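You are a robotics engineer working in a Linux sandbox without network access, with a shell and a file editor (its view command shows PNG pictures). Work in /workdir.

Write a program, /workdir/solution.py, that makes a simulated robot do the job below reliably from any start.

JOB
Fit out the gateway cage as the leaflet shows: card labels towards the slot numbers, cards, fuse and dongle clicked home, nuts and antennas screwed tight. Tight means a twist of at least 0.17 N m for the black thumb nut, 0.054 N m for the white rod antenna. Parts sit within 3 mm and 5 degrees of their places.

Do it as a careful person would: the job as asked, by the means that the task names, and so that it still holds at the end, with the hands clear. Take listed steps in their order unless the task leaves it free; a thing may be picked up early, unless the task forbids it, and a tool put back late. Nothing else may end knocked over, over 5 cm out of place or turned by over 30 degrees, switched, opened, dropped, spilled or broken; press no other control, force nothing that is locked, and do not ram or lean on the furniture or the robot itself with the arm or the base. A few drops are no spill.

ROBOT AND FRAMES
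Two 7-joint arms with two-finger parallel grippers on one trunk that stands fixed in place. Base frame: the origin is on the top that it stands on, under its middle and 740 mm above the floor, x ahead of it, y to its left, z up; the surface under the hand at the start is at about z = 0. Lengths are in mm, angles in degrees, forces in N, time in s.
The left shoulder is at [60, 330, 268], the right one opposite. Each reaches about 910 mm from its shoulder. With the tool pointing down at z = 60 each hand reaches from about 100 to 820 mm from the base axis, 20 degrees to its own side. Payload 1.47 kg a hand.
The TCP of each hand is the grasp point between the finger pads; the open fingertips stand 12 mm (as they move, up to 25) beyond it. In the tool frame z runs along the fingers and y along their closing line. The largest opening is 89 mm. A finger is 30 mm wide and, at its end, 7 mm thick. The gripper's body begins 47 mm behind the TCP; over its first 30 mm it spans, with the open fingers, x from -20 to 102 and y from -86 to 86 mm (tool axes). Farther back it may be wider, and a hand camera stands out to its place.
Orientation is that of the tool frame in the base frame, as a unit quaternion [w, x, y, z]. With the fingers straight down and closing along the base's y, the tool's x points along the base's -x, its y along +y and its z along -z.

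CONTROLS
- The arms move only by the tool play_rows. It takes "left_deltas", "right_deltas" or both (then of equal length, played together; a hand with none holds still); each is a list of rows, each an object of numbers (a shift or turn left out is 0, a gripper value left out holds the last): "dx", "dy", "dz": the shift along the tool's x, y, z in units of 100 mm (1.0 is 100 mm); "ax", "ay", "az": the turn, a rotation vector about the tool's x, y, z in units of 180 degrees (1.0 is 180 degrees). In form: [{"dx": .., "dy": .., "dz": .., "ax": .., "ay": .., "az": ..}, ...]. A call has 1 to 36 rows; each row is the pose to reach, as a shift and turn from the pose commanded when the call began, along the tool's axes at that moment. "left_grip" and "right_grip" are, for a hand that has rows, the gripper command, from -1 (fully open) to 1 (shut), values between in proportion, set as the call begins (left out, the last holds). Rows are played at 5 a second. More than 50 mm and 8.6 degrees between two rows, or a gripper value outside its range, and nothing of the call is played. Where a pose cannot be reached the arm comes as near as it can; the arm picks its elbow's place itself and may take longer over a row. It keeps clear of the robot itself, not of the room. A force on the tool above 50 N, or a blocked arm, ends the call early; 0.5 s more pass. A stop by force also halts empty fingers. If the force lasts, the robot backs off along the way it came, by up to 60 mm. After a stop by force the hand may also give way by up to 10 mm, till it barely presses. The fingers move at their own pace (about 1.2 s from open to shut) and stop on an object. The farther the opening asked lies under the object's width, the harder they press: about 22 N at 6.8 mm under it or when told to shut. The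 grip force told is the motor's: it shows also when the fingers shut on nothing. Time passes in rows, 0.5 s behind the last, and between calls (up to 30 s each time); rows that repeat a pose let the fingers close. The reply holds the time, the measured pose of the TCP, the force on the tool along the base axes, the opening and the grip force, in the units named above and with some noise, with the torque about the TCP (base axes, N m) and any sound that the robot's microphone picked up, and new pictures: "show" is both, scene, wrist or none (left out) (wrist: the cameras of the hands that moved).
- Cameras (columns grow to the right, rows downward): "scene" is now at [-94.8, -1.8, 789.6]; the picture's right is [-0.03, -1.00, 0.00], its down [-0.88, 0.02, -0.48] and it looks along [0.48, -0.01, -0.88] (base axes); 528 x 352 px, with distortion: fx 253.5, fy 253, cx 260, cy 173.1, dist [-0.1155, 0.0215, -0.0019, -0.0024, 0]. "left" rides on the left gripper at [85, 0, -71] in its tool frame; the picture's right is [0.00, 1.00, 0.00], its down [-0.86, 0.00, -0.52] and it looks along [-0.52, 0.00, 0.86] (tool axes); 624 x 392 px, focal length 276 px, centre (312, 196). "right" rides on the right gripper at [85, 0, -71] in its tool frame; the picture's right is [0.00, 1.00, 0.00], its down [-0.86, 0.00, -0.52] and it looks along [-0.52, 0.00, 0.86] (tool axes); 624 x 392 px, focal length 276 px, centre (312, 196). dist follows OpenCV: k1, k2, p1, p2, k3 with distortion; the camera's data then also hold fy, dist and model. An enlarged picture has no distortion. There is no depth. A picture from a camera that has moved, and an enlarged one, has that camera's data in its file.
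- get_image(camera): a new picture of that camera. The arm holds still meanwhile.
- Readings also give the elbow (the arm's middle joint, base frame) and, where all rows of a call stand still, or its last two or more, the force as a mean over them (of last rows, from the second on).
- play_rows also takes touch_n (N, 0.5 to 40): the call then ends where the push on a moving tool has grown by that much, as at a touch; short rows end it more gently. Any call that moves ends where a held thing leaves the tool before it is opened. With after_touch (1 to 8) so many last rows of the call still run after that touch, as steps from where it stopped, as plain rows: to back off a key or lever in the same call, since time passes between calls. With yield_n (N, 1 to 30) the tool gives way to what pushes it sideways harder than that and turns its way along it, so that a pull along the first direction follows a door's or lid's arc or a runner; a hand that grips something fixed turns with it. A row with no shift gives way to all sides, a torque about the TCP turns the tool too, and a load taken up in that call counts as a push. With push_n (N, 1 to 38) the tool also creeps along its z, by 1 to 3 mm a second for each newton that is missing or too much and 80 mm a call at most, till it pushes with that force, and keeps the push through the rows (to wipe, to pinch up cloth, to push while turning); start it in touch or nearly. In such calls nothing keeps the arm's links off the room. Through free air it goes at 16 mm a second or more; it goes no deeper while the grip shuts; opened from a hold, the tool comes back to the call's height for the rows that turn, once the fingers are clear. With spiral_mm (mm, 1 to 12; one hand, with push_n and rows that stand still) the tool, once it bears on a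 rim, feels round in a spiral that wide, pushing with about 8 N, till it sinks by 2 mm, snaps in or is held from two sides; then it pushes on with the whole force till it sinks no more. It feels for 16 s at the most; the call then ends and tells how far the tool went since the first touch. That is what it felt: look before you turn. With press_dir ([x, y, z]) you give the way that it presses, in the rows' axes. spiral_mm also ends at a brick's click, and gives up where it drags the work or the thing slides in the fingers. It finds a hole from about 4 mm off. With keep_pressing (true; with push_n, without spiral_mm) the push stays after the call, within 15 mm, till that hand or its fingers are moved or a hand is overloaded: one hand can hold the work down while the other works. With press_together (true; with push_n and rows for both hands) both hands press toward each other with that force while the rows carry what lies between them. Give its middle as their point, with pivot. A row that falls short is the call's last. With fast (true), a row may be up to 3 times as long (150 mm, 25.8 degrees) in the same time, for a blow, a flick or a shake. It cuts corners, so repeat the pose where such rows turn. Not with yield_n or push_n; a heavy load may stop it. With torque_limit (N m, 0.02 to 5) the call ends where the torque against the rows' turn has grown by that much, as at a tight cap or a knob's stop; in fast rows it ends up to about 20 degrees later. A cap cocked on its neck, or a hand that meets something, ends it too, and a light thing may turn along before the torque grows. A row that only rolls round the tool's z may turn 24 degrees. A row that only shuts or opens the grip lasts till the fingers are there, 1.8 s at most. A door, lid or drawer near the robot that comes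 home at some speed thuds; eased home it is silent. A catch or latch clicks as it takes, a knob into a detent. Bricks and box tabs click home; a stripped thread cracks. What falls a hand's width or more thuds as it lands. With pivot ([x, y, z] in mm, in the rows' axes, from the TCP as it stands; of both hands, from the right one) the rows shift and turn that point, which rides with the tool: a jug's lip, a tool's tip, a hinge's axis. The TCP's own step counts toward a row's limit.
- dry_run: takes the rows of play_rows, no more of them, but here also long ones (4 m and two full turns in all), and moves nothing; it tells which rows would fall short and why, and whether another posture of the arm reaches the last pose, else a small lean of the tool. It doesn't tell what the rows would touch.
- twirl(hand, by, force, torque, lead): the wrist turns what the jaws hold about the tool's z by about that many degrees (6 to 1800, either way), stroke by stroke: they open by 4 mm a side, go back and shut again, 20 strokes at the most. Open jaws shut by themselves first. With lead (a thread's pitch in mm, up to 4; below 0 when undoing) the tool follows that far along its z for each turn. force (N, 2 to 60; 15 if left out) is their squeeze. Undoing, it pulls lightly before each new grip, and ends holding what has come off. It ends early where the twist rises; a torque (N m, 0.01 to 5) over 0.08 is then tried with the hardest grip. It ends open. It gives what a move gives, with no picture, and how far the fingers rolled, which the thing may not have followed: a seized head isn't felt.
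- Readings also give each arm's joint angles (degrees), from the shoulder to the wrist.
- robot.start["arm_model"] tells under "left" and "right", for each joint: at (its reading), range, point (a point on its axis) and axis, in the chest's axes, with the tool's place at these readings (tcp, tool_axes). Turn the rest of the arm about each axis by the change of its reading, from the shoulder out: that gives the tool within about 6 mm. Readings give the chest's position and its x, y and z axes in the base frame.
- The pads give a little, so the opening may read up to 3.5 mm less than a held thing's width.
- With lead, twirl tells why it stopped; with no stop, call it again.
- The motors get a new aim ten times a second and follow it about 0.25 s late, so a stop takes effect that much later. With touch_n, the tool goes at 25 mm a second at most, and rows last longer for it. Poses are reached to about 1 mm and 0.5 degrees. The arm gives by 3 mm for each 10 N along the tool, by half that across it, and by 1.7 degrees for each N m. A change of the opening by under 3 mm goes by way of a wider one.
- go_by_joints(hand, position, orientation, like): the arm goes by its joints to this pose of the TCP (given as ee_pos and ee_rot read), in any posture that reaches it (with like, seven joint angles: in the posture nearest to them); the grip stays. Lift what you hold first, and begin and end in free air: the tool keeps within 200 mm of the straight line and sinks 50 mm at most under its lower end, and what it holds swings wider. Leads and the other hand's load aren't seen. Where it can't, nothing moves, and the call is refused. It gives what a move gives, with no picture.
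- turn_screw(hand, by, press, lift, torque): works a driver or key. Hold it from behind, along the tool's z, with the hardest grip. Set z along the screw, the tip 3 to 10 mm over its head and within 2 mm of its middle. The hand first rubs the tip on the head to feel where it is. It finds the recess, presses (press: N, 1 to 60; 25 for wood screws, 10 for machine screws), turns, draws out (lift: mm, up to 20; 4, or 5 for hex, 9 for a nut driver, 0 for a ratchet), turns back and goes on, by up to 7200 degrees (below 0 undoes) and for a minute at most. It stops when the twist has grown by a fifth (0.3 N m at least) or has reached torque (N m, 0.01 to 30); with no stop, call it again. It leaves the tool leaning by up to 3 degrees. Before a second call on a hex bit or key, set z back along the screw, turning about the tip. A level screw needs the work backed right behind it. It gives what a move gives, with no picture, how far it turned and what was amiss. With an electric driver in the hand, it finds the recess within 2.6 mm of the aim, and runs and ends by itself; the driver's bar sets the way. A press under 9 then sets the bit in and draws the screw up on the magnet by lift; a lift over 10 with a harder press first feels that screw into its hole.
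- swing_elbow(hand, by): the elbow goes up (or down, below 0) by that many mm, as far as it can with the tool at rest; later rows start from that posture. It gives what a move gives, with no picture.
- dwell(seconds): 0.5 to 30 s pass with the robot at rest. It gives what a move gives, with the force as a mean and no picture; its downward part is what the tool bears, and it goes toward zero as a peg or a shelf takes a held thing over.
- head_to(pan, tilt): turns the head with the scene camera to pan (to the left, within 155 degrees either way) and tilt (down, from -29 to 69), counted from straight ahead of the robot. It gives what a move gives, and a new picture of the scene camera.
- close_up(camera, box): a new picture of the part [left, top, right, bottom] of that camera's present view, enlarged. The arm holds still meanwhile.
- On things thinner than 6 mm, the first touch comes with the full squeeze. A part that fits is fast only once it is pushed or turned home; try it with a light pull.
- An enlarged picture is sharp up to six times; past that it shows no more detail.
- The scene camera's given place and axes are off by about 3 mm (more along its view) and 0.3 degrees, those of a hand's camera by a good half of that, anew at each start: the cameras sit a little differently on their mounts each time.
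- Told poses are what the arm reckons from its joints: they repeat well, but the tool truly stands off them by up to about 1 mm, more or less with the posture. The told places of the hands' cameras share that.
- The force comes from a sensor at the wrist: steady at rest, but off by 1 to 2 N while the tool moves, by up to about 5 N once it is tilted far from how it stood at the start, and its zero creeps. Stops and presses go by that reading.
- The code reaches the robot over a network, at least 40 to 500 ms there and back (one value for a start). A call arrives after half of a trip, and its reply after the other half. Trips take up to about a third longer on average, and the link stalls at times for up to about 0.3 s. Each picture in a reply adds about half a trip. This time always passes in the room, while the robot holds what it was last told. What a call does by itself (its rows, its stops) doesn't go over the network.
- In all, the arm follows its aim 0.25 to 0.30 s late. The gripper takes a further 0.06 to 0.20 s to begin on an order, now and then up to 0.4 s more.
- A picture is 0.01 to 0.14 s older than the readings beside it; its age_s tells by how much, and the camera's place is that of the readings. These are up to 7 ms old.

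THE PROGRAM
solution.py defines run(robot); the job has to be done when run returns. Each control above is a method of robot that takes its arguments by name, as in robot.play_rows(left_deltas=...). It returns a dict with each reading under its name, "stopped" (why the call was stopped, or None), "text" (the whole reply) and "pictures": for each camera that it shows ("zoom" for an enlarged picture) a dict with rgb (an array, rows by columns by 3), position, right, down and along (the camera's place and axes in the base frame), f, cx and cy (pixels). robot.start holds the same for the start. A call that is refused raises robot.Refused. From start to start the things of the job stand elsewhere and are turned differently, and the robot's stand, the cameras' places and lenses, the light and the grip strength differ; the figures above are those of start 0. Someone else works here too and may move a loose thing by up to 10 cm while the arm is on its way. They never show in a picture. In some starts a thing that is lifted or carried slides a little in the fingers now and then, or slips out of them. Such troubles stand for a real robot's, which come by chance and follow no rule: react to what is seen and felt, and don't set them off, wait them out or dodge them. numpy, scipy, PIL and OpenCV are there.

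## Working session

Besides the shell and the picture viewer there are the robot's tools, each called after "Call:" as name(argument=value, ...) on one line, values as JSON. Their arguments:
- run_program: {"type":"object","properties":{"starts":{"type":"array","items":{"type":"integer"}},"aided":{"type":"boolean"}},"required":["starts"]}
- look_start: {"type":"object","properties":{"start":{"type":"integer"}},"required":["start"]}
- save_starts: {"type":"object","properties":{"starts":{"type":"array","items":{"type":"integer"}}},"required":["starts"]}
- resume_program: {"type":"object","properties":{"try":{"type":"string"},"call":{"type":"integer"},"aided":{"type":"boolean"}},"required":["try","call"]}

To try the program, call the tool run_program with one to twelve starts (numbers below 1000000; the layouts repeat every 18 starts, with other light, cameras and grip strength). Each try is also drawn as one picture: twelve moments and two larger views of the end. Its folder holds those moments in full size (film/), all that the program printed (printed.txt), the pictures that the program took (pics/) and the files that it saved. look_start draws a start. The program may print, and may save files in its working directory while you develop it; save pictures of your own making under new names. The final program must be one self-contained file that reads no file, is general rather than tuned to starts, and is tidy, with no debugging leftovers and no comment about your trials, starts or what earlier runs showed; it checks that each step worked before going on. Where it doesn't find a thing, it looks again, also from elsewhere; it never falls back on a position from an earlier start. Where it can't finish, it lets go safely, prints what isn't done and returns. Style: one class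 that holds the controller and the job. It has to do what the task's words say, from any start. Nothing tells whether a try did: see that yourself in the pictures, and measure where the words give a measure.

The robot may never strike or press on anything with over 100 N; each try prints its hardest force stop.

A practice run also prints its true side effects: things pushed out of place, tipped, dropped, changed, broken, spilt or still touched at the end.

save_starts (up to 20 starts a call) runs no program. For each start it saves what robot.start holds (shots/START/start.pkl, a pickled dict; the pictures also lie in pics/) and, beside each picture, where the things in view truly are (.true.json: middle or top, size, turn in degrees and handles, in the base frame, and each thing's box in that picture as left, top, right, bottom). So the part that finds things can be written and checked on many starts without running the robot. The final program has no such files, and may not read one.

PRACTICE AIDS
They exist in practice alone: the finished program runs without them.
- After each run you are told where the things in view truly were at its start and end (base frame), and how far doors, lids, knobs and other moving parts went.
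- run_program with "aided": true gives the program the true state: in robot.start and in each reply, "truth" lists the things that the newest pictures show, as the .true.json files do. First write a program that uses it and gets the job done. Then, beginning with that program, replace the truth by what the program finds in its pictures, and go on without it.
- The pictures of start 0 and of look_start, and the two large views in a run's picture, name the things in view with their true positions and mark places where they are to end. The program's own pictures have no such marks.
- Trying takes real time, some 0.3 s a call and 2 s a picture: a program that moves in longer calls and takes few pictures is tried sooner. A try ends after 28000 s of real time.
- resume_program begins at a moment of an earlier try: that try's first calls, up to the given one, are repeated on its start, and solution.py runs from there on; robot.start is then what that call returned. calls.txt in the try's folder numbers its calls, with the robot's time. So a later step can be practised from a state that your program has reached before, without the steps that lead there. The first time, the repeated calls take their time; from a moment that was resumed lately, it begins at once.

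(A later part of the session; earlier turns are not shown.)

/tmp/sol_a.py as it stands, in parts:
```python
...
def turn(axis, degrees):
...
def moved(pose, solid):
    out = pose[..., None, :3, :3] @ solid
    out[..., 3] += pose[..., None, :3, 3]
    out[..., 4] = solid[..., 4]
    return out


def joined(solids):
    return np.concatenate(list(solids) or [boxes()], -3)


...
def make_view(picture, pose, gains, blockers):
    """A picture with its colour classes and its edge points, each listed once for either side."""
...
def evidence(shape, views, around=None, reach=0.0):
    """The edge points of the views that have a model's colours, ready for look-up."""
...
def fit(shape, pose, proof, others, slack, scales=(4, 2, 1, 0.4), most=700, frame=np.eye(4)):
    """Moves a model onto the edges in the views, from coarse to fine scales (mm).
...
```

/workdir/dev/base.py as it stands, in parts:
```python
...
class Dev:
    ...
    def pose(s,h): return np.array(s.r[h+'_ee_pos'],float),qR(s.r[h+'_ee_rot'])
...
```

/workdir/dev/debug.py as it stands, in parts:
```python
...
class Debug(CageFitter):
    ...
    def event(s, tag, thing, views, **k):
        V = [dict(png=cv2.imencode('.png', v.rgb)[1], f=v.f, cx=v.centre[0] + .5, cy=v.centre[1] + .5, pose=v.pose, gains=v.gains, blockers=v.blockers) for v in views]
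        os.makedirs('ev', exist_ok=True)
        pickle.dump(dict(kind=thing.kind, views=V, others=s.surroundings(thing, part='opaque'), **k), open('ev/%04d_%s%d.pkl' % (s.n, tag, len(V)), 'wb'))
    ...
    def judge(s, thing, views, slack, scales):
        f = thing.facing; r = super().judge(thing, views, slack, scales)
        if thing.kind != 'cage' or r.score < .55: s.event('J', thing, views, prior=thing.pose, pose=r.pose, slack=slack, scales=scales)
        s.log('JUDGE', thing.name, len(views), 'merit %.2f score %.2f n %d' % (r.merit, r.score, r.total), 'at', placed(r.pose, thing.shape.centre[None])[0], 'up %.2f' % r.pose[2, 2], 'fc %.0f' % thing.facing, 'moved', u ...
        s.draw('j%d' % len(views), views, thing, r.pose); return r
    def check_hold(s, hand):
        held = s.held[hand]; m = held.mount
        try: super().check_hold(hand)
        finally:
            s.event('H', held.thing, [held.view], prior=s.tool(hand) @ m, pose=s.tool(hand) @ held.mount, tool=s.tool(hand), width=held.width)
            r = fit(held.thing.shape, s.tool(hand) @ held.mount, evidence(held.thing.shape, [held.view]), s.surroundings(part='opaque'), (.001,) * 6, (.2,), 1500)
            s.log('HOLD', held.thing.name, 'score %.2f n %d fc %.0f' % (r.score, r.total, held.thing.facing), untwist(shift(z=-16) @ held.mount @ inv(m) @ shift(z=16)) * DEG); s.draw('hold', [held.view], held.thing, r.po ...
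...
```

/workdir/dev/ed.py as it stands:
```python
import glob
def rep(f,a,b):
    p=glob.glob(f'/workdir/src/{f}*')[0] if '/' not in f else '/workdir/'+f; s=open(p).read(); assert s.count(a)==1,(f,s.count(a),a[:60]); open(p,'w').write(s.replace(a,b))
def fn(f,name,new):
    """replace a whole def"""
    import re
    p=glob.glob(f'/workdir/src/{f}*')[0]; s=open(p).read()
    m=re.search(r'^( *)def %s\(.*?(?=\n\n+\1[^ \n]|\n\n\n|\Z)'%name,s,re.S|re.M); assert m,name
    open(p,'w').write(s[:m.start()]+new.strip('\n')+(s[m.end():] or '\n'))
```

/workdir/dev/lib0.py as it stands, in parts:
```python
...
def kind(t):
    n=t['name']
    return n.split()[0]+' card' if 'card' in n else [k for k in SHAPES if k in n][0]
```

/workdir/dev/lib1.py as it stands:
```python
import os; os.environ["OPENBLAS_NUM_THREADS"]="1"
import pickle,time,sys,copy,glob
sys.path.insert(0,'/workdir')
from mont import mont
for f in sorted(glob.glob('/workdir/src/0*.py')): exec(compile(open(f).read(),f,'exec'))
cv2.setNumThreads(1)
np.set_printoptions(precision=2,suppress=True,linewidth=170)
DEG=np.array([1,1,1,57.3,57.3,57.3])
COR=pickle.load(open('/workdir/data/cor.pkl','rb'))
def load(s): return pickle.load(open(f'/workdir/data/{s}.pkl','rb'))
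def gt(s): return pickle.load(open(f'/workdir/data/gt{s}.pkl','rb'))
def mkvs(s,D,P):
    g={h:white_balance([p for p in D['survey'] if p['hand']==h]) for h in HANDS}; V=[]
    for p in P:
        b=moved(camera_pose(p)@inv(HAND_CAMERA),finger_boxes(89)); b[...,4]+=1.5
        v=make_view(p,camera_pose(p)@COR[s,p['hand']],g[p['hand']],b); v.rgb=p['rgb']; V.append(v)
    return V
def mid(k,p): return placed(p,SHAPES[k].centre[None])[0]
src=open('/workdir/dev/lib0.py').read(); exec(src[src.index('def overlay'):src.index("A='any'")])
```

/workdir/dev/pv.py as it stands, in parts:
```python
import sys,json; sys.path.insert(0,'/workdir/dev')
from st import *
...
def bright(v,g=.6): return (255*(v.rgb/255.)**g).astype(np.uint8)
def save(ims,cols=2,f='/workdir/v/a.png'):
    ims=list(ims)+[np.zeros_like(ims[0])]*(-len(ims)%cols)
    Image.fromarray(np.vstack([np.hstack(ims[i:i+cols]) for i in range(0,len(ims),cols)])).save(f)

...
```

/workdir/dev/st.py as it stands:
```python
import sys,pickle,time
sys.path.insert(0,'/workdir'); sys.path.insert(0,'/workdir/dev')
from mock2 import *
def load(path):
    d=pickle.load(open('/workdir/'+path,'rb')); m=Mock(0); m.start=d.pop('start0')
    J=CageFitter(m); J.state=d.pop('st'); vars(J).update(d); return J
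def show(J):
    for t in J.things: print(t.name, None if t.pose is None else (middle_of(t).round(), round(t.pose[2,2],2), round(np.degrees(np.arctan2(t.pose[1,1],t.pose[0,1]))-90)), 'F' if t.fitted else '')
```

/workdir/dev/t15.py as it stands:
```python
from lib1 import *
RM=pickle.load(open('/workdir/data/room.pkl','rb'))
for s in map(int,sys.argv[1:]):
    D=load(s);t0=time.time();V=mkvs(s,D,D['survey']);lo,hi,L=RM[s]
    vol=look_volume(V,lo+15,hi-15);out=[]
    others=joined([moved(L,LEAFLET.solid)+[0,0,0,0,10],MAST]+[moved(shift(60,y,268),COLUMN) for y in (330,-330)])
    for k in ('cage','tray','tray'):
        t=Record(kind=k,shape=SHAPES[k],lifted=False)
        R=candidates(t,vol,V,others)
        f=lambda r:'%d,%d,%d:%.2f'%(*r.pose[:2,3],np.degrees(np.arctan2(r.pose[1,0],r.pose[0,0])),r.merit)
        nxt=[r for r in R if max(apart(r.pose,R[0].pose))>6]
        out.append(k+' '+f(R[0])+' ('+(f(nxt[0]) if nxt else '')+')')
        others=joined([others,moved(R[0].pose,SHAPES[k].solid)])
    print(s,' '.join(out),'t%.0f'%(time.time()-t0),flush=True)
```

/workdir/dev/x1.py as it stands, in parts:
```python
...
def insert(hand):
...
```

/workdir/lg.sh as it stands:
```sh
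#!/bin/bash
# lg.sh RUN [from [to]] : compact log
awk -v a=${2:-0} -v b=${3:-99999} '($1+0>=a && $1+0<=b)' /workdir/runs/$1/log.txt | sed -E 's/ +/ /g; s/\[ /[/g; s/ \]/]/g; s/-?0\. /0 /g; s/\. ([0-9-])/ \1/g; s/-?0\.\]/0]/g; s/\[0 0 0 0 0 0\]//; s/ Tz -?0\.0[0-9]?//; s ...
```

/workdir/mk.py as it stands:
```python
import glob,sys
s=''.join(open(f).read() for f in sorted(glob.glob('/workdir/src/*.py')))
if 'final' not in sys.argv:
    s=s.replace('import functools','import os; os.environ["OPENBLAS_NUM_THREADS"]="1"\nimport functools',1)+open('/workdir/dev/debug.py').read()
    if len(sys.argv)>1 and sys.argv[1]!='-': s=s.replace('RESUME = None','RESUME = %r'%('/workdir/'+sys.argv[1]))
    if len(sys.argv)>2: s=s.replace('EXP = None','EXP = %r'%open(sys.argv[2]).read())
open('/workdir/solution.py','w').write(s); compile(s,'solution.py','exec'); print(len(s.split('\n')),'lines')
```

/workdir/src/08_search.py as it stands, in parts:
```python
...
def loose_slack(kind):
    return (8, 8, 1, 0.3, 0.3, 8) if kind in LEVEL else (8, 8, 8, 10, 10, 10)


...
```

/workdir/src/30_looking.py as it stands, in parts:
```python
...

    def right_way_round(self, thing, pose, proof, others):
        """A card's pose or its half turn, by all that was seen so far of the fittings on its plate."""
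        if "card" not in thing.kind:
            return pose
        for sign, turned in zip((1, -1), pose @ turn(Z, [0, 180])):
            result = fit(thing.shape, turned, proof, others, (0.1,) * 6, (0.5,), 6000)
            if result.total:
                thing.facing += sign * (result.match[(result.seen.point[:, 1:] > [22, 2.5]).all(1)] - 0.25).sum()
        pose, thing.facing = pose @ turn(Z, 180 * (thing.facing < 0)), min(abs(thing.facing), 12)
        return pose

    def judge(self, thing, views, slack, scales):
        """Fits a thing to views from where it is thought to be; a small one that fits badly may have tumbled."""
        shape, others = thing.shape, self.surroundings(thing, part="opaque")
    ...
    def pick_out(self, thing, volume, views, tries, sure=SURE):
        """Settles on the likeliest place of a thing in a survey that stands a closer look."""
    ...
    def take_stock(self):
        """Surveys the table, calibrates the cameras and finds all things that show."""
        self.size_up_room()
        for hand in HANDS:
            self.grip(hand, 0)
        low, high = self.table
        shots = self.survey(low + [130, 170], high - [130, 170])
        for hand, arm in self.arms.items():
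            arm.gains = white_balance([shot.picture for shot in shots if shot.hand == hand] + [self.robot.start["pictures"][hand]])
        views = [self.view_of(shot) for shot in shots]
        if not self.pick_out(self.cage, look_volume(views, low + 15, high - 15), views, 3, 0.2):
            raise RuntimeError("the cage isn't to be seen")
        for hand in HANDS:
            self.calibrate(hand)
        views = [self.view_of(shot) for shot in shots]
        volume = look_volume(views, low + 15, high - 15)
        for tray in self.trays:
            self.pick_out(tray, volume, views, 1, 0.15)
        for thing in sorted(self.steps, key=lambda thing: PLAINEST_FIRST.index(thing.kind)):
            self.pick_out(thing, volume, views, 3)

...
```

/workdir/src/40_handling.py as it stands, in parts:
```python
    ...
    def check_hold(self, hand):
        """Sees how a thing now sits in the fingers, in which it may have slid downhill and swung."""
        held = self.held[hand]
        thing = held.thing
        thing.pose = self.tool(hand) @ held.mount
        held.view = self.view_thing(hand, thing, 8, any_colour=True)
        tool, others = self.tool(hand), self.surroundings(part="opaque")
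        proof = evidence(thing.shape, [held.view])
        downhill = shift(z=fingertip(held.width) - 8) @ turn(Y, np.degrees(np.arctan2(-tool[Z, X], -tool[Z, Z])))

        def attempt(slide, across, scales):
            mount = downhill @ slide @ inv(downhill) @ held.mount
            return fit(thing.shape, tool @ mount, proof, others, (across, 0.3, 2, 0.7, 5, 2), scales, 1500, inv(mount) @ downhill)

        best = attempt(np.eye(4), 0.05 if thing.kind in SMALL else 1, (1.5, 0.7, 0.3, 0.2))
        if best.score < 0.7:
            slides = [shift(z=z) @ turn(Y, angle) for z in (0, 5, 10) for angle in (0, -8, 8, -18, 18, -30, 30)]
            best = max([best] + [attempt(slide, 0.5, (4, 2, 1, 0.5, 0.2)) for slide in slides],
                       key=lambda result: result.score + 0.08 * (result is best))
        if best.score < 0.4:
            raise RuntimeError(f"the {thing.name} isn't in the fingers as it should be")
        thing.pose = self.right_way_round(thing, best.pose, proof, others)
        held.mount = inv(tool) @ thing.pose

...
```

View /workdir/v/a.png

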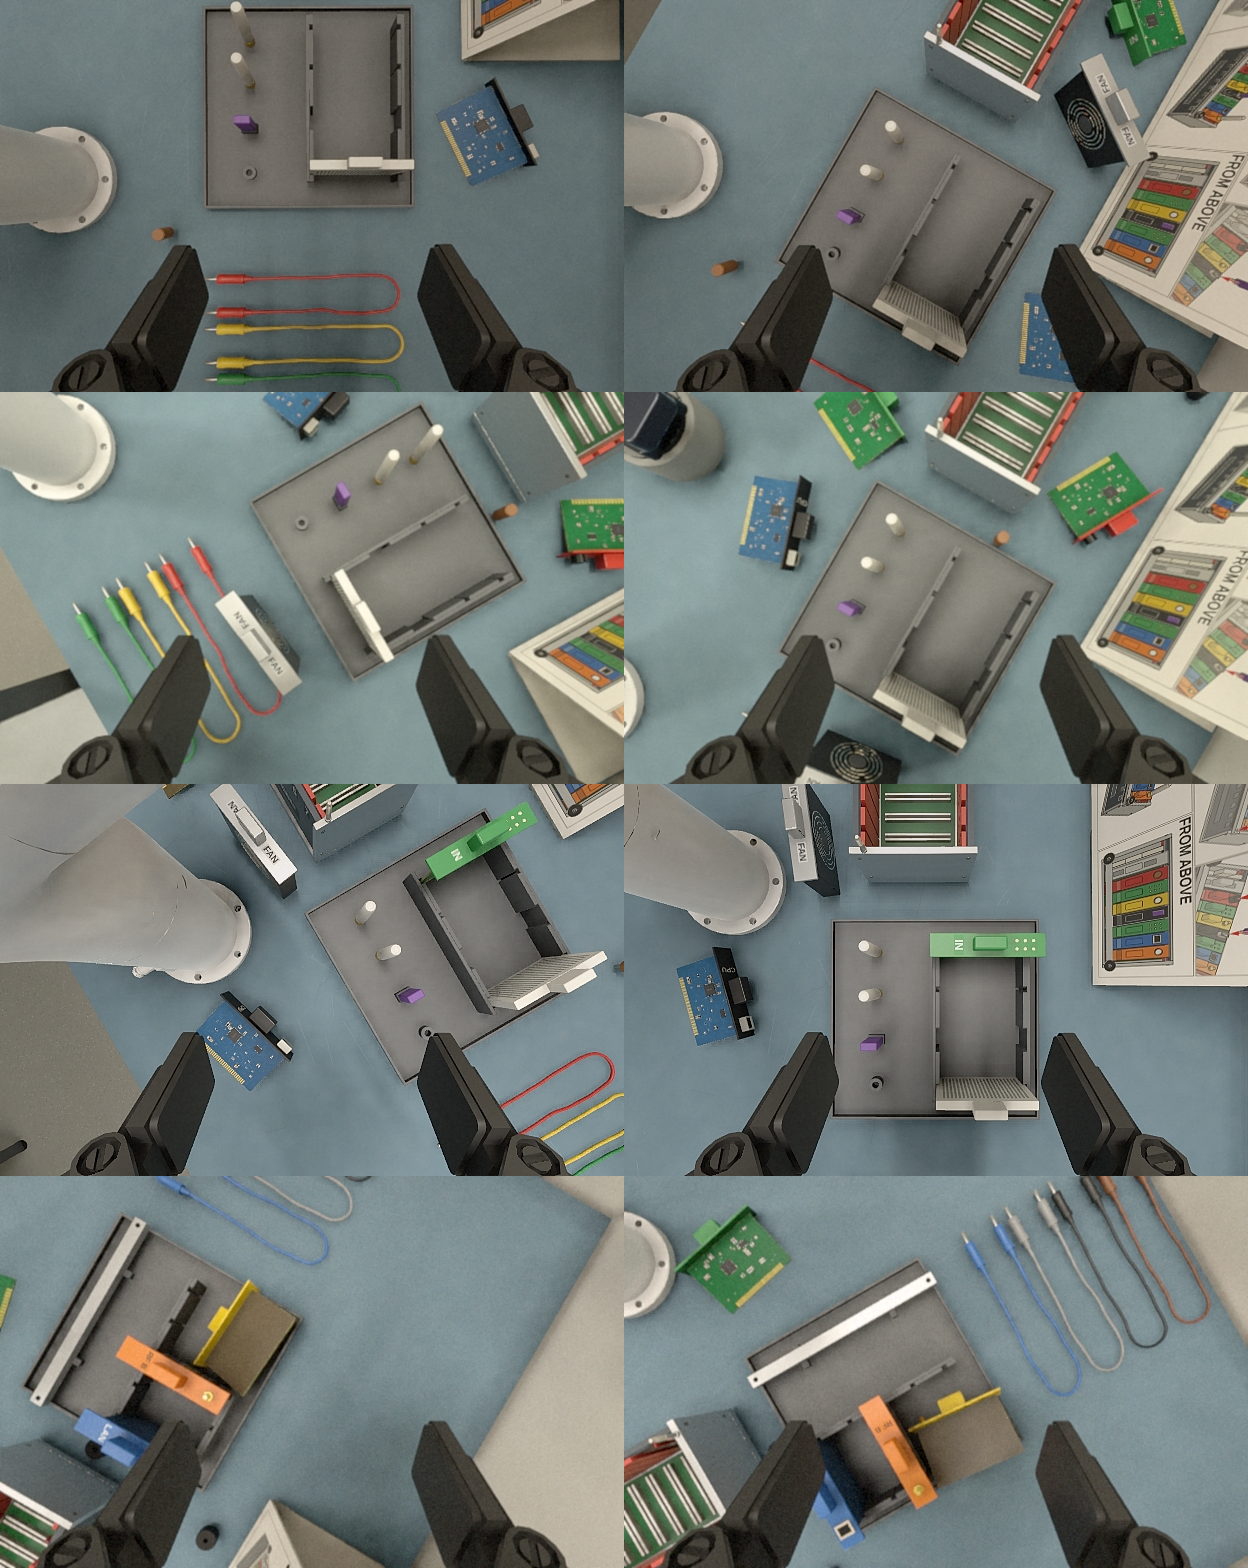

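```bash
cd /workdir && python - <<'E'
s=open('dev/t15.py').read()
s=s.replace("""        others=joined([others,moved(R[0]""","""        if k=='tray':
            pr=evidence(t.shape,V); fc=[]
            for p in R[0].pose@turn(Z,[0,180]):
                r=fit(t.shape,p,pr,others,(2,2,.1,.1,.1,.5),(2,1),6000); m=(r.seen.point[:,1:]>[22,10]).all(1); fc.append((r.match[m]-.25).sum().round())
            out.append(str(fc))
        others=joined([others,moved(R[0]""").replace("out.append(k+' '+f(R[0])+' ('+(f(nxt[0]) if nxt else '')+')')","out.append(k+' '+f(R[0]))")
open('dev/t15.py','w').write(s)
E
cd dev; (python t15.py 0 1 2 3 4 5 6 7 8 > /tmp/o1 & python t15.py 9 10 11 12 13 14 15 16 17 > /tmp/o2; wait); cat /tmp/o1 /tmp/o2 | sed 's/np.float64//g'
```

```text
0 cage 337,-59,-90:0.53 tray 356,-345,-90:0.58 [(233.0), (13.0)] tray 357,224,-90:0.41 [(163.0), (-3.0)] t13
1 cage 335,-160,-89:0.55 tray 355,-445,-89:0.54 [(253.0), (-69.0)] tray 355,125,-89:0.50 [(210.0), (-6.0)] t10
2 cage 272,-163,93:0.50 tray 355,-445,-89:0.57 [(243.0), (-0.0)] tray 355,125,-90:0.42 [(180.0), (-45.0)] t8
3 cage 303,-185,-97:0.47 tray 355,125,-90:0.49 [(211.0), (-40.0)] tray 356,-445,-89:0.41 [(111.0), (-94.0)] t11
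4 cage 336,-160,-89:0.57 tray 355,-444,-89:0.51 [(244.0), (2.0)] tray 355,124,-89:0.47 [(205.0), (-38.0)] t12
5 cage 324,-143,-86:0.50 tray 355,125,-89:0.53 [(201.0), (-42.0)] tray 357,-430,-85:0.45 [(194.0), (-41.0)] t11
6 cage 286,-209,-89:0.57 tray 308,-494,90:0.49 [(-5.0), (178.0)] tray 305,77,-89:0.47 [(192.0), (-9.0)] t10
7 cage 336,40,-89:0.59 tray 356,-244,-89:0.57 [(233.0), (-72.0)] tray 355,324,-89:0.39 [(251.0), (-36.0)] t12
8 cage 319,-70,79:0.52 tray 364,-339,-90:0.52 [(172.0), (-17.0)] tray 356,225,-90:0.43 [(190.0), (26.0)] t17
9 cage 335,-160,-90:0.53 tray 355,-444,-89:0.59 [(241.0), (-38.0)] tray 355,124,-90:0.46 [(202.0), (-16.0)] t11
10 cage 337,-60,-89:0.44 tray 356,-345,-89:0.48 [(117.0), (-27.0)] tray 354,227,-90:0.46 [(178.0), (-18.0)] t12
11 cage 246,28,-3:0.45 tray 305,-295,-90:0.49 [(120.0), (-41.0)] tray 305,275,-90:0.46 [(141.0), (48.0)] t13
12 cage 337,-59,-89:0.42 tray 356,226,-89:0.50 [(193.0), (-21.0)] tray 353,-342,-91:0.47 [(117.0), (-23.0)] t11
13 cage 336,238,-89:0.47 tray 356,-45,-89:0.61 [(252.0), (-73.0)] tray 357,523,-90:0.37 [(31.0), (-33.0)] t11
14 cage 305,-45,-77:0.51 tray 356,-346,-90:0.46 [(144.0), (-19.0)] tray 345,231,-90:0.37 [(129.0), (-34.0)] t12
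15 cage 366,125,-88:0.56 tray 355,-144,-89:0.61 [(319.0), (-7.0)] tray 355,425,-89:0.54 [(309.0), (21.0)] t13
16 cage 301,-197,151:0.32 tray 356,125,-89:0.44 [(144.0), (-31.0)] tray 353,-442,-89:0.40 [(169.0), (-17.0)] t12
17 cage 297,-162,-81:0.45 tray 355,-445,-89:0.56 [(123.0), (-51.0)] tray 354,123,-89:0.36 [(87.0), (3.0)] t16
```

```bash
cd /workdir && python - <<'E'
import sys; sys.path.insert(0,'/workdir/dev')
from ed import *
fn('30','right_way_round','''
    def right_way_round(self, thing, pose, proof, others):
        """A pose or its half turn, by all that was seen so far of the fittings on a card's plate or of a tray's rack."""
        if not thing.kind.endswith(("card", "tray")):
            return pose
        height, scale = (10, 1.5) if thing.kind == "tray" else (2.5, 0.5)
        for sign, turned in zip((1, -1), pose @ turn(Z, [0, 180])):
            result = fit(thing.shape, turned, proof, others, (0.1,) * 6, (scale,), 6000)
            if result.total:
                thing.facing += sign * (result.match[(result.seen.point[:, 1:] > [22, height]).all(1)] - 0.25).sum()
        pose, thing.facing = pose @ turn(Z, 180 * (thing.facing < 0)), min(abs(thing.facing), 12)
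        return pose
''')
rep('30','''            self.pick_out(tray, volume, views, 1, 0.15)
''','''            if self.pick_out(tray, volume, views, 1, 0.15):
                tray.pose = self.judge(tray, views, loose_slack("tray"), (2, 1)).pose
''')
rep('dev/debug.py','''        finally:
            s.event('H\'''','''        finally:
          if hasattr(held, 'view') and s.held[hand]:
            s.event('H\'''')
E
W=190 ./lg.sh 020_start0 236 272; echo; W=190 ./lg.sh 020_start1 272 322
```

```text
237 405 . go_b r [46 -12 2 129 0 84 104.]  @ [271.1 -97.7 222.2] F [-0.4 0 0.1] w 37.8 0.1
238 406 . go_b r [67 -11 2 141 -11 79 69.]  @ [193.1 -105.4 152.7] F [-0.5 0.2 0.3] w 37.8 0.1
240 408 JUDGE green card of slot 2 2 merit 0.61 score 0.66 n 925 at [206 -186.9 11.3] up 0.00 fc 0 moved [1.5 -0.2 -0.1 0.1 0.5 0.2]
240 408 PICK green card of slot 2 80 left cost 70 w 2.4 16.4 [-3 -46 1.2] [1 0 0] [78.4 22.8 0 121.6 0.3 35.3 20.7]
241 414 . go_b r [-25 -32 0 72 0 115 60]  @ [261.6 -423.8 665.6] F [-0.5 0.5 -0.1] w 37.8 0.0
242 416 l  {g0.63} @ [281 298.9 664.7] F [0.3 0 -0.3] w 16.0 0.2
243 417 . go_b l [26 -21 0 83 0 100 31.]  @ [382 176.8 582.4] F [0.7 0.2 0.1] w 16.0 0.1
244 419 . go_b l [76 10 2 116 0 54 21.]  @ [160 -161.3 159.7] F [0.3 -0.2 -0.1] w 16.0 0.0
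245 424 l [0.1 -0.5 86.5 0 0.2 0] {touch_n: 8} @ [160.4 -161.6 73.] F [0.2 0.1 -0.1] w 16.0 0.1
247 425 JUDGE green card of slot 2 3 merit 0.64 score 0.69 n 1226 at [205.9 -186.9 11.4] up -0.01 fc 4 moved [0.2 -0.1 0 -1.2 -0.2 -180]
247 425 JUDGE green card of slot 2 1 merit 0.85 score 0.94 n 463 at [205.1 -186 12.4] up -0.01 fc 9 moved [0.9 1.1 0.2 0.1 -0.2 0]
248 428 l [90.5 -0.6 115 -0.1 -179.9 -1.5] {touch_n: 8} @ [174.2 -182.6 42.3] F [0.3 0.5 -0.3] w 16.0 0.1 | [left hand out of reach, approached as far as the arm can: row 8 (row 8: the arm i
249 429 l [86.2 0.7 -11.4 -0.2 -131.3 -1.1] {touch_n: 5} @ [173.8 -182.5 42.7] F [0.3 0.3 -0.1] w 16.0 0.1 | [left hand out of reach, approached as far as the arm can: row 1 (row 1: the arm 
250 430 l [0 0 -35 0 0 0]  @ [174.4 -181.9 43.9] F [0.7 0.2 -0.1] w 16.0 0.1 Tz 0.11 | [left hand out of reach, approached as far as the arm can: row 1 (row 1: the arm is stretched; short by
250 430 SAY the fingers didnt get round the green card of slot 2
251 432 l [-92.3 0.3 -81.7 0 0 0]  @ [173.4 -180.2 104.9] F [0.5 0.2 -0.1] w 16.0 0.1 | [left hand out of reach, approached as far as the arm can: row 5 (row 5: the arm is stretched; short b
252 434 l [-46.7 0.1 -41.3 0 0 0]  @ [172.6 -177.9 130] F [0.3 0.4 0] w 16.0 0.0 | [left hand out of reach, approached as far as the arm can: row 3 (row 3: the arm is stretched; short by 13.
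252 434 DUMP cpu 76
252 434 PART green card of slot 2
253 435 l [-27.8 0 -24.6 0 0 0]  @ [172.2 -176.2 143.1] F [0.1 0.7 -0.2] w 16.0 0.1 | [left hand out of reach, approached as far as the arm can: row 2 (row 2: the arm is stretched; short by 
254 437 . go_b l [54 48 14 37 0 126 23.]  @ [296.2 -136.4 292.6] F [0.1 0.9 -0.3] w 16.0 0.1
255 439 . go_b l [8 -32 0 72 0 115 23.]  @ [281.2 299.2 664.4] F [0.4 0.2 0.1] w 16.0 0.0
256 442 . go_b r [39 -4 4 134 3 79 128.]  @ [266.3 -125.6 150.9] F [-0.2 0.1 -0.2] w 37.8 0.0
259 447 . go_b r [48 -10 6 127 -4 84 11.]  @ [266.2 -78.7 224.1] F [-0.4 0.2 -0.3] w 37.8 0.0
260 450 . go_b r [59 -8 7 139 -12 78 -105.]  @ [218 -103.8 152.6] F [-0.4 0.5 0.1] w 37.8 0.1
262 452 JUDGE green card of slot 2 2 merit 0.72 score 0.77 n 1042 at [206.6 -186.5 11.8] up 0.01 fc 11 moved [0 -1.2 -0.9 0 1.5 0.1]
262 452 PICK green card of slot 2 80 left cost 80 w 2.4 16.4 [6 -43.6 1.2] [-1 0.3 0] [73.3 47.1 0 77.4 5.1 69.4 13.5]
263 457 . go_b r [-23 -32 -1 72 -1 115 -59.]  @ [262.9 -424.5 664.4] F [-0.5 0.5 -0.1] w 37.8 0.1
264 458 l  {g0.63} @ [281 299.3 664.7] F [0.5 0.2 0.1] w 16.0 0.1
265 459 . go_b l [23 -16 0 70 1 109 21.]  @ [374 184.1 611.] F [0.5 0.2 0.2] w 16.0 0.0
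266 462 . go_b l [72 42 1 66 4 86 15.]  @ [217.6 -248.4 159.7] F [0.2 0.5 -0.1] w 16.0 0.2
267 466 l [21.6 -0.9 81.4 0 0 0.3] {touch_n: 8} @ [217.4 -249 75.3] F [0.5 0.3 0.1] w 16.0 0.0
269 467 JUDGE green card of slot 2 3 merit 0.61 score 0.65 n 1540 at [206.5 -186.5 11.7] up 0.02 fc 3 moved [0 0.1 0.1 -0.6 -0.2 -180]
269 467 JUDGE green card of slot 2 1 merit 0.81 score 0.91 n 387 at [205.1 -186.6 12.6] up 0.00 fc 9 moved [-0.4 -0.4 1.3 -0.4 1.1 -0.4]
270 472 l [-82.3 1.2 143.8 1.2 179.7 0.9] {touch_n: 8} @ [197.7 -219.4 41.] F [0.7 0.3 1.2] w 16.0 0.1 | row 10 (left hand): TOUCH 
270 472 SAY a move was stopped: stopped in row 10 (left hand): the force on the tool changed by as much as was asked; the commanded pose now lies on the rows line, as far along as the tool g
271 474 l [76.4 0.8 -82.7 0 0 0]  @ [198.3 -219.3 153.4] F [0 0.4 -0.1] w 16.0 0.1
271 474 DUMP cpu 78
271 474 PART green card of slot 2
272 478 . go_b l [17 -12 21 95 -40 74 80]  @ [516.5 128.5 533.7] F [0.3 0.7 0] w 16.0 0.0

272 377 . go_b r [-24 1 -7 133 14 91 -122.]  @ [299.7 -401 154.1] F [-0.4 0 0.7] w 38.0 0.1
274 378 JUDGE green card of slot 2 2 merit 0.67 score 0.73 n 812 at [202 -285.2 7.2] up 0.15 fc 12 moved [1.1 -0.3 -0.3 0.8 0.2 179.7]
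274 378 PICK green card of slot 2 80 left cost 100 w 2.4 16.4 [4.5 46 1.2] [-1 0 0] [73 47.8 0 77 -1.2 63.8 82.4]
275 383 . go_b r [-23 -32 0 72 -1 115 -59.]  @ [262 -423.2 665.5] F [-0.3 0.5 0.9] w 38.0 0.0
276 384 l  {g0.63} @ [281.2 298.6 664.5] F [-1.9 0.5 0.7] w 16.0 0.1
277 385 . go_b l [21 -16 1 71 1 108 62.]  @ [381.9 190.7 612.5] F [-1.3 0.2 0.5] w 16.0 0.0
278 388 . go_b l [72 42 1 67 -2 80 82.]  @ [246.2 -262.8 160.7] F [-0.1 0 -0.4] w 16.0 0.1
279 393 l [-0.7 13.2 86 -0.1 0 -0.1] {touch_n: 8} @ [244.3 -263 73.3] F [0 -0.3 0.2] w 16.0 0.0
281 394 JUDGE green card of slot 2 3 merit 0.64 score 0.69 n 1337 at [202.1 -285 7.3] up 0.15 fc 12 moved [0 0.1 0.2 0 -0.1 0.1]
281 394 JUDGE green card of slot 2 1 merit 0.84 score 0.95 n 375 at [201.3 -284.6 8.3] up 0.15 fc 1 moved [0.8 -0.8 0.7 0.2 0.5 -179.9]
282 396 l [-92 0 117.4 0.6 179.8 -0.4] {touch_n: 8} @ [238.3 -262.5 65.9] F [-0.9 0 -0.3] w 16.0 0.0 | [left hand out of reach, approached as far as the arm can: row 2 (row 2: the arm would 
283 397 l [-99.5 -0.6 66.1 0.4 169.4 0.1] {touch_n: 5} @ [236.8 -263.1 64.7] F [-1.5 0.3 0.2] w 16.0 0.1 | [left hand out of reach, approached as far as the arm can: row 2 (row 2: the arm wo
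284 399 l [0 0 -35 0 0 0]  @ [228 -269.9 98.3] F [-1.2 -0.3 0.1] w 16.0 0.1
284 399 SAY the fingers didnt get round the green card of slot 2
285 400 l [14.2 -8.2 -53.8 0 0 0]  @ [228.3 -269.4 153.7] F [-1.2 0.3 -0.6] w 16.0 0.2
285 400 DUMP cpu 77
285 400 PART green card of slot 2
286 403 . go_b l [29 5 20 71 -19 101 80]  @ [441.7 31.4 487.9] F [-1.7 0.5 0.1] w 16.0 0.1
287 404 . go_b l [7 -32 0 72 1 115 60]  @ [280.4 298.3 664.5] F [-1.4 0.2 0.9] w 16.0 0.1
288 407 . go_b r [22 -14 1 145 -4 80 -91.]  @ [278.2 -253.9 148.9] F [-0.3 0 0.8] w 38.0 0.1
291 411 . go_b r [16 -17 0 134 1 85 1.]  @ [331.7 -248.8 219.] F [-0.1 0.3 0.6] w 38.0 0.1
292 413 . go_b r [6 -14 3 145 6 80 92.]  @ [283.9 -271.5 149.1] F [0.2 0 0.9] w 38.0 0.1
294 414 JUDGE green card of slot 2 2 merit 0.64 score 0.69 n 844 at [202.4 -284.8 7.7] up 0.15 fc 12 moved [0.4 -1.1 -0.5 -0.4 -0.4 179.7]
294 414 PICK green card of slot 2 80 left cost 134 w 2.4 16.4 [3 50 1.2] [-1 0 0] [72.6 47.9 0 76.9 -1.4 63.8 82.2]
295 418 . go_b r [-25 -32 0 72 0 115 60]  @ [261.5 -423.6 665.3] F [-0.4 0.3 0.6] w 38.0 0.0
296 420 l  {g0.63} @ [281 299.3 664.6] F [-2.1 0.4 0.2] w 16.0 0.0
297 421 . go_b l [44 14 4 68 -2 94 74.]  @ [429.1 -65.4 425.5] F [0 0.3 0.7] w 16.0 0.0
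298 423 . go_b l [72 42 1 66 -2 81 82.]  @ [249.4 -261.3 159.2] F [0 -0.4 -0.3] w 16.0 0.1
299 427 l [0.3 14.1 85.3 -0.4 0.2 0] {touch_n: 8} @ [250 -262.7 73.5] F [-0.3 -0.1 -0.1] w 16.0 0.0
301 428 JUDGE green card of slot 2 3 merit 0.69 score 0.75 n 1423 at [202.4 -284.8 7.9] up 0.15 fc 12 moved [0 0 0.1 0 -0.2 0]
301 428 JUDGE green card of slot 2 1 merit 0.82 score 0.94 n 352 at [201.7 -284.7 8.4] up 0.15 fc 3 moved [0.5 -0.8 0.3 0 0.4 -179.9]
302 429 l [-101.2 -1.2 115.9 0.4 179.7 0.1] {touch_n: 8} @ [243.7 -262.2 66.4] F [-1 -0.2 0.4] w 16.0 0.0 | [left hand out of reach, approached as far as the arm can: row 2 (row 2: the arm w
303 431 l [-108.9 -0.8 62.2 0.7 168.9 0.4] {touch_n: 5} @ [241.3 -262.9 65.2] F [-1.2 0.3 0.3] w 16.0 0.1 | [left hand out of reach, approached as far as the arm can: row 2 (row 2: the arm w
304 433 l [0 0 -35 0 0 0]  @ [232 -269.5 98.5] F [-1.5 0 0.3] w 16.0 0.0
304 433 SAY the fingers didnt get round the green card of slot 2
305 434 l [14.8 -8.2 -53.5 0 0 0]  @ [232.3 -269 154.1] F [-1.1 0.2 0] w 16.0 0.0
305 434 DUMP cpu 79
305 434 PART green card of slot 2
306 437 . go_b l [20 -15 9 71 -9 109 71.]  @ [383.9 186.9 603.1] F [-1.5 0.2 0.3] w 16.0 0.1
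307 438 . go_b l [6 -32 0 72 1 115 59.]  @ [281.1 298.6 665.4] F [-2.1 0.5 0.7] w 16.0 0.0
308 441 . go_b r [9 -14 1 145 5 79 93.]  @ [283.6 -271.5 148.5] F [-0.2 0 1.] w 38.0 0.1
311 443 . go_b r [32 -6 3 131 -5 89 101.]  @ [293.8 -190.5 185.2] F [-0.6 0.2 1.] w 38.0 0.0
312 445 . go_b r [61 3 2 131 -13 92 122.]  @ [228.3 -134 154.2] F [-0.2 0.2 0.9] w 38.0 0.1
314 446 JUDGE green card of slot 2 2 merit 0.63 score 0.69 n 799 at [202.2 -284.5 7.1] up 0.15 fc 12 moved [1.2 -0.6 -0.1 -0.4 -0.4 179.9]
314 446 PICK green card of slot 2 134 left cost 159 w 2.4 16.4 [1.6 46 0.4] [-1 0 -0.2] [72.3 38.5 0 96.2 0.8 42.1 80.6]
315 451 . go_b r [-25 -32 0 72 0 115 60]  @ [263.1 -424.7 664.2] F [-0.6 0.4 0.5] w 38.0 0.1
316 453 l  {g0.63} @ [280.6 298.8 665.] F [-2 0.9 0.6] w 16.0 0.2
317 455 . go_b l [31 -10 0 79 1 94 66.]  @ [434.1 104.2 546.6] F [-0.9 0.4 0.9] w 16.0 0.1
318 457 . go_b l [72 28 1 92 0 57 81.]  @ [244.1 -249.5 159.8] F [-0.3 -0.2 0.2] w 16.0 0.0
319 462 l [-0.5 -4 88.5 0 0.1 0.1] {touch_n: 8} @ [243.3 -251.5 71.2] F [-0.1 0 0.7] w 16.0 0.1
321 463 JUDGE green card of slot 2 3 merit 0.72 score 0.78 n 1189 at [202.3 -284.7 7.2] up 0.15 fc 12 moved [-0.1 0 -0.2 0.1 -0.4 0]
321 463 JUDGE green card of slot 2 1 merit 0.80 score 0.93 n 209 at [201.4 -284.6 8.3] up 0.15 fc 3 moved [1 -0.8 0.3 0.1 0 0.1]
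322 464 l [0 -1.4 6.5 -0.2 -0.1 0] {touch_n: 8} @ [243.1 -250.4 64.4] F [-0.2 0.1 0.2] w 16.0 0.0
```

```bash
cd /workdir && cat > dev/evl.py <<'E'
import sys; sys.path.insert(0,'/workdir/dev')
from pv import *
import glob
def loadev(f,anyc=None):
    e=pickle.load(open(f,'rb')); V=[]
    for d in e['views']:
        rgb=cv2.imdecode(d['png'],1); v=make_view(dict(rgb=rgb,f=d['f'],cx=d['cx'],cy=d['cy']),d['pose'],d['gains'],d['blockers']); v.rgb=rgb; v.gains=d['gains']; V.append(v)
    e['V']=V; return Record(**e)
def evs(run): return sorted(glob.glob(f'/workdir/runs/{run}/ev/*.pkl'),key=os.path.getmtime)
E
python mk.py; cat > /tmp/a.py <<'E'
from evl import *
ims=[]
for f in ('1/ev/0274_J2','1/ev/0281_J1','0/ev/0240_J2','0/ev/0247_J1'):
    e=loadev(f'/workdir/runs/020_start{f}.pkl'); ims+=[bright(v,.8) for v in e.V]
save(ims,3)
E
PYTHONPATH=dev python /tmp/a.py
```

```text
1931 linesTraceback (most recent call last):
  File "/tmp/a.py", line 1, in <module>
    from evl import *
  File "/workdir/dev/evl.py", line 2, in <module>
    from pv import *
  File "/workdir/dev/pv.py", line 2, in <module>
    from st import *
  File "/workdir/dev/st.py", line 3, in <module>
    from mock2 import *
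  File "/workdir/dev/mock2.py", line 4, in <module>
    from solution import *
  File "/workdir/solution.py", line 12, in <module>
    import cv2
ModuleNotFoundError: No module named 'cv2'
```

```bash
cd /workdir && echo $PYTHONPATH; cat > py.sh <<'E'
#!/bin/bash
PYTHONPATH=$PYTHONPATH:/workdir/dev:/workdir OPENBLAS_NUM_THREADS=1 python "$@"
E
chmod +x py.sh; ./py.sh /tmp/a.py
```

```text
(no output)
```

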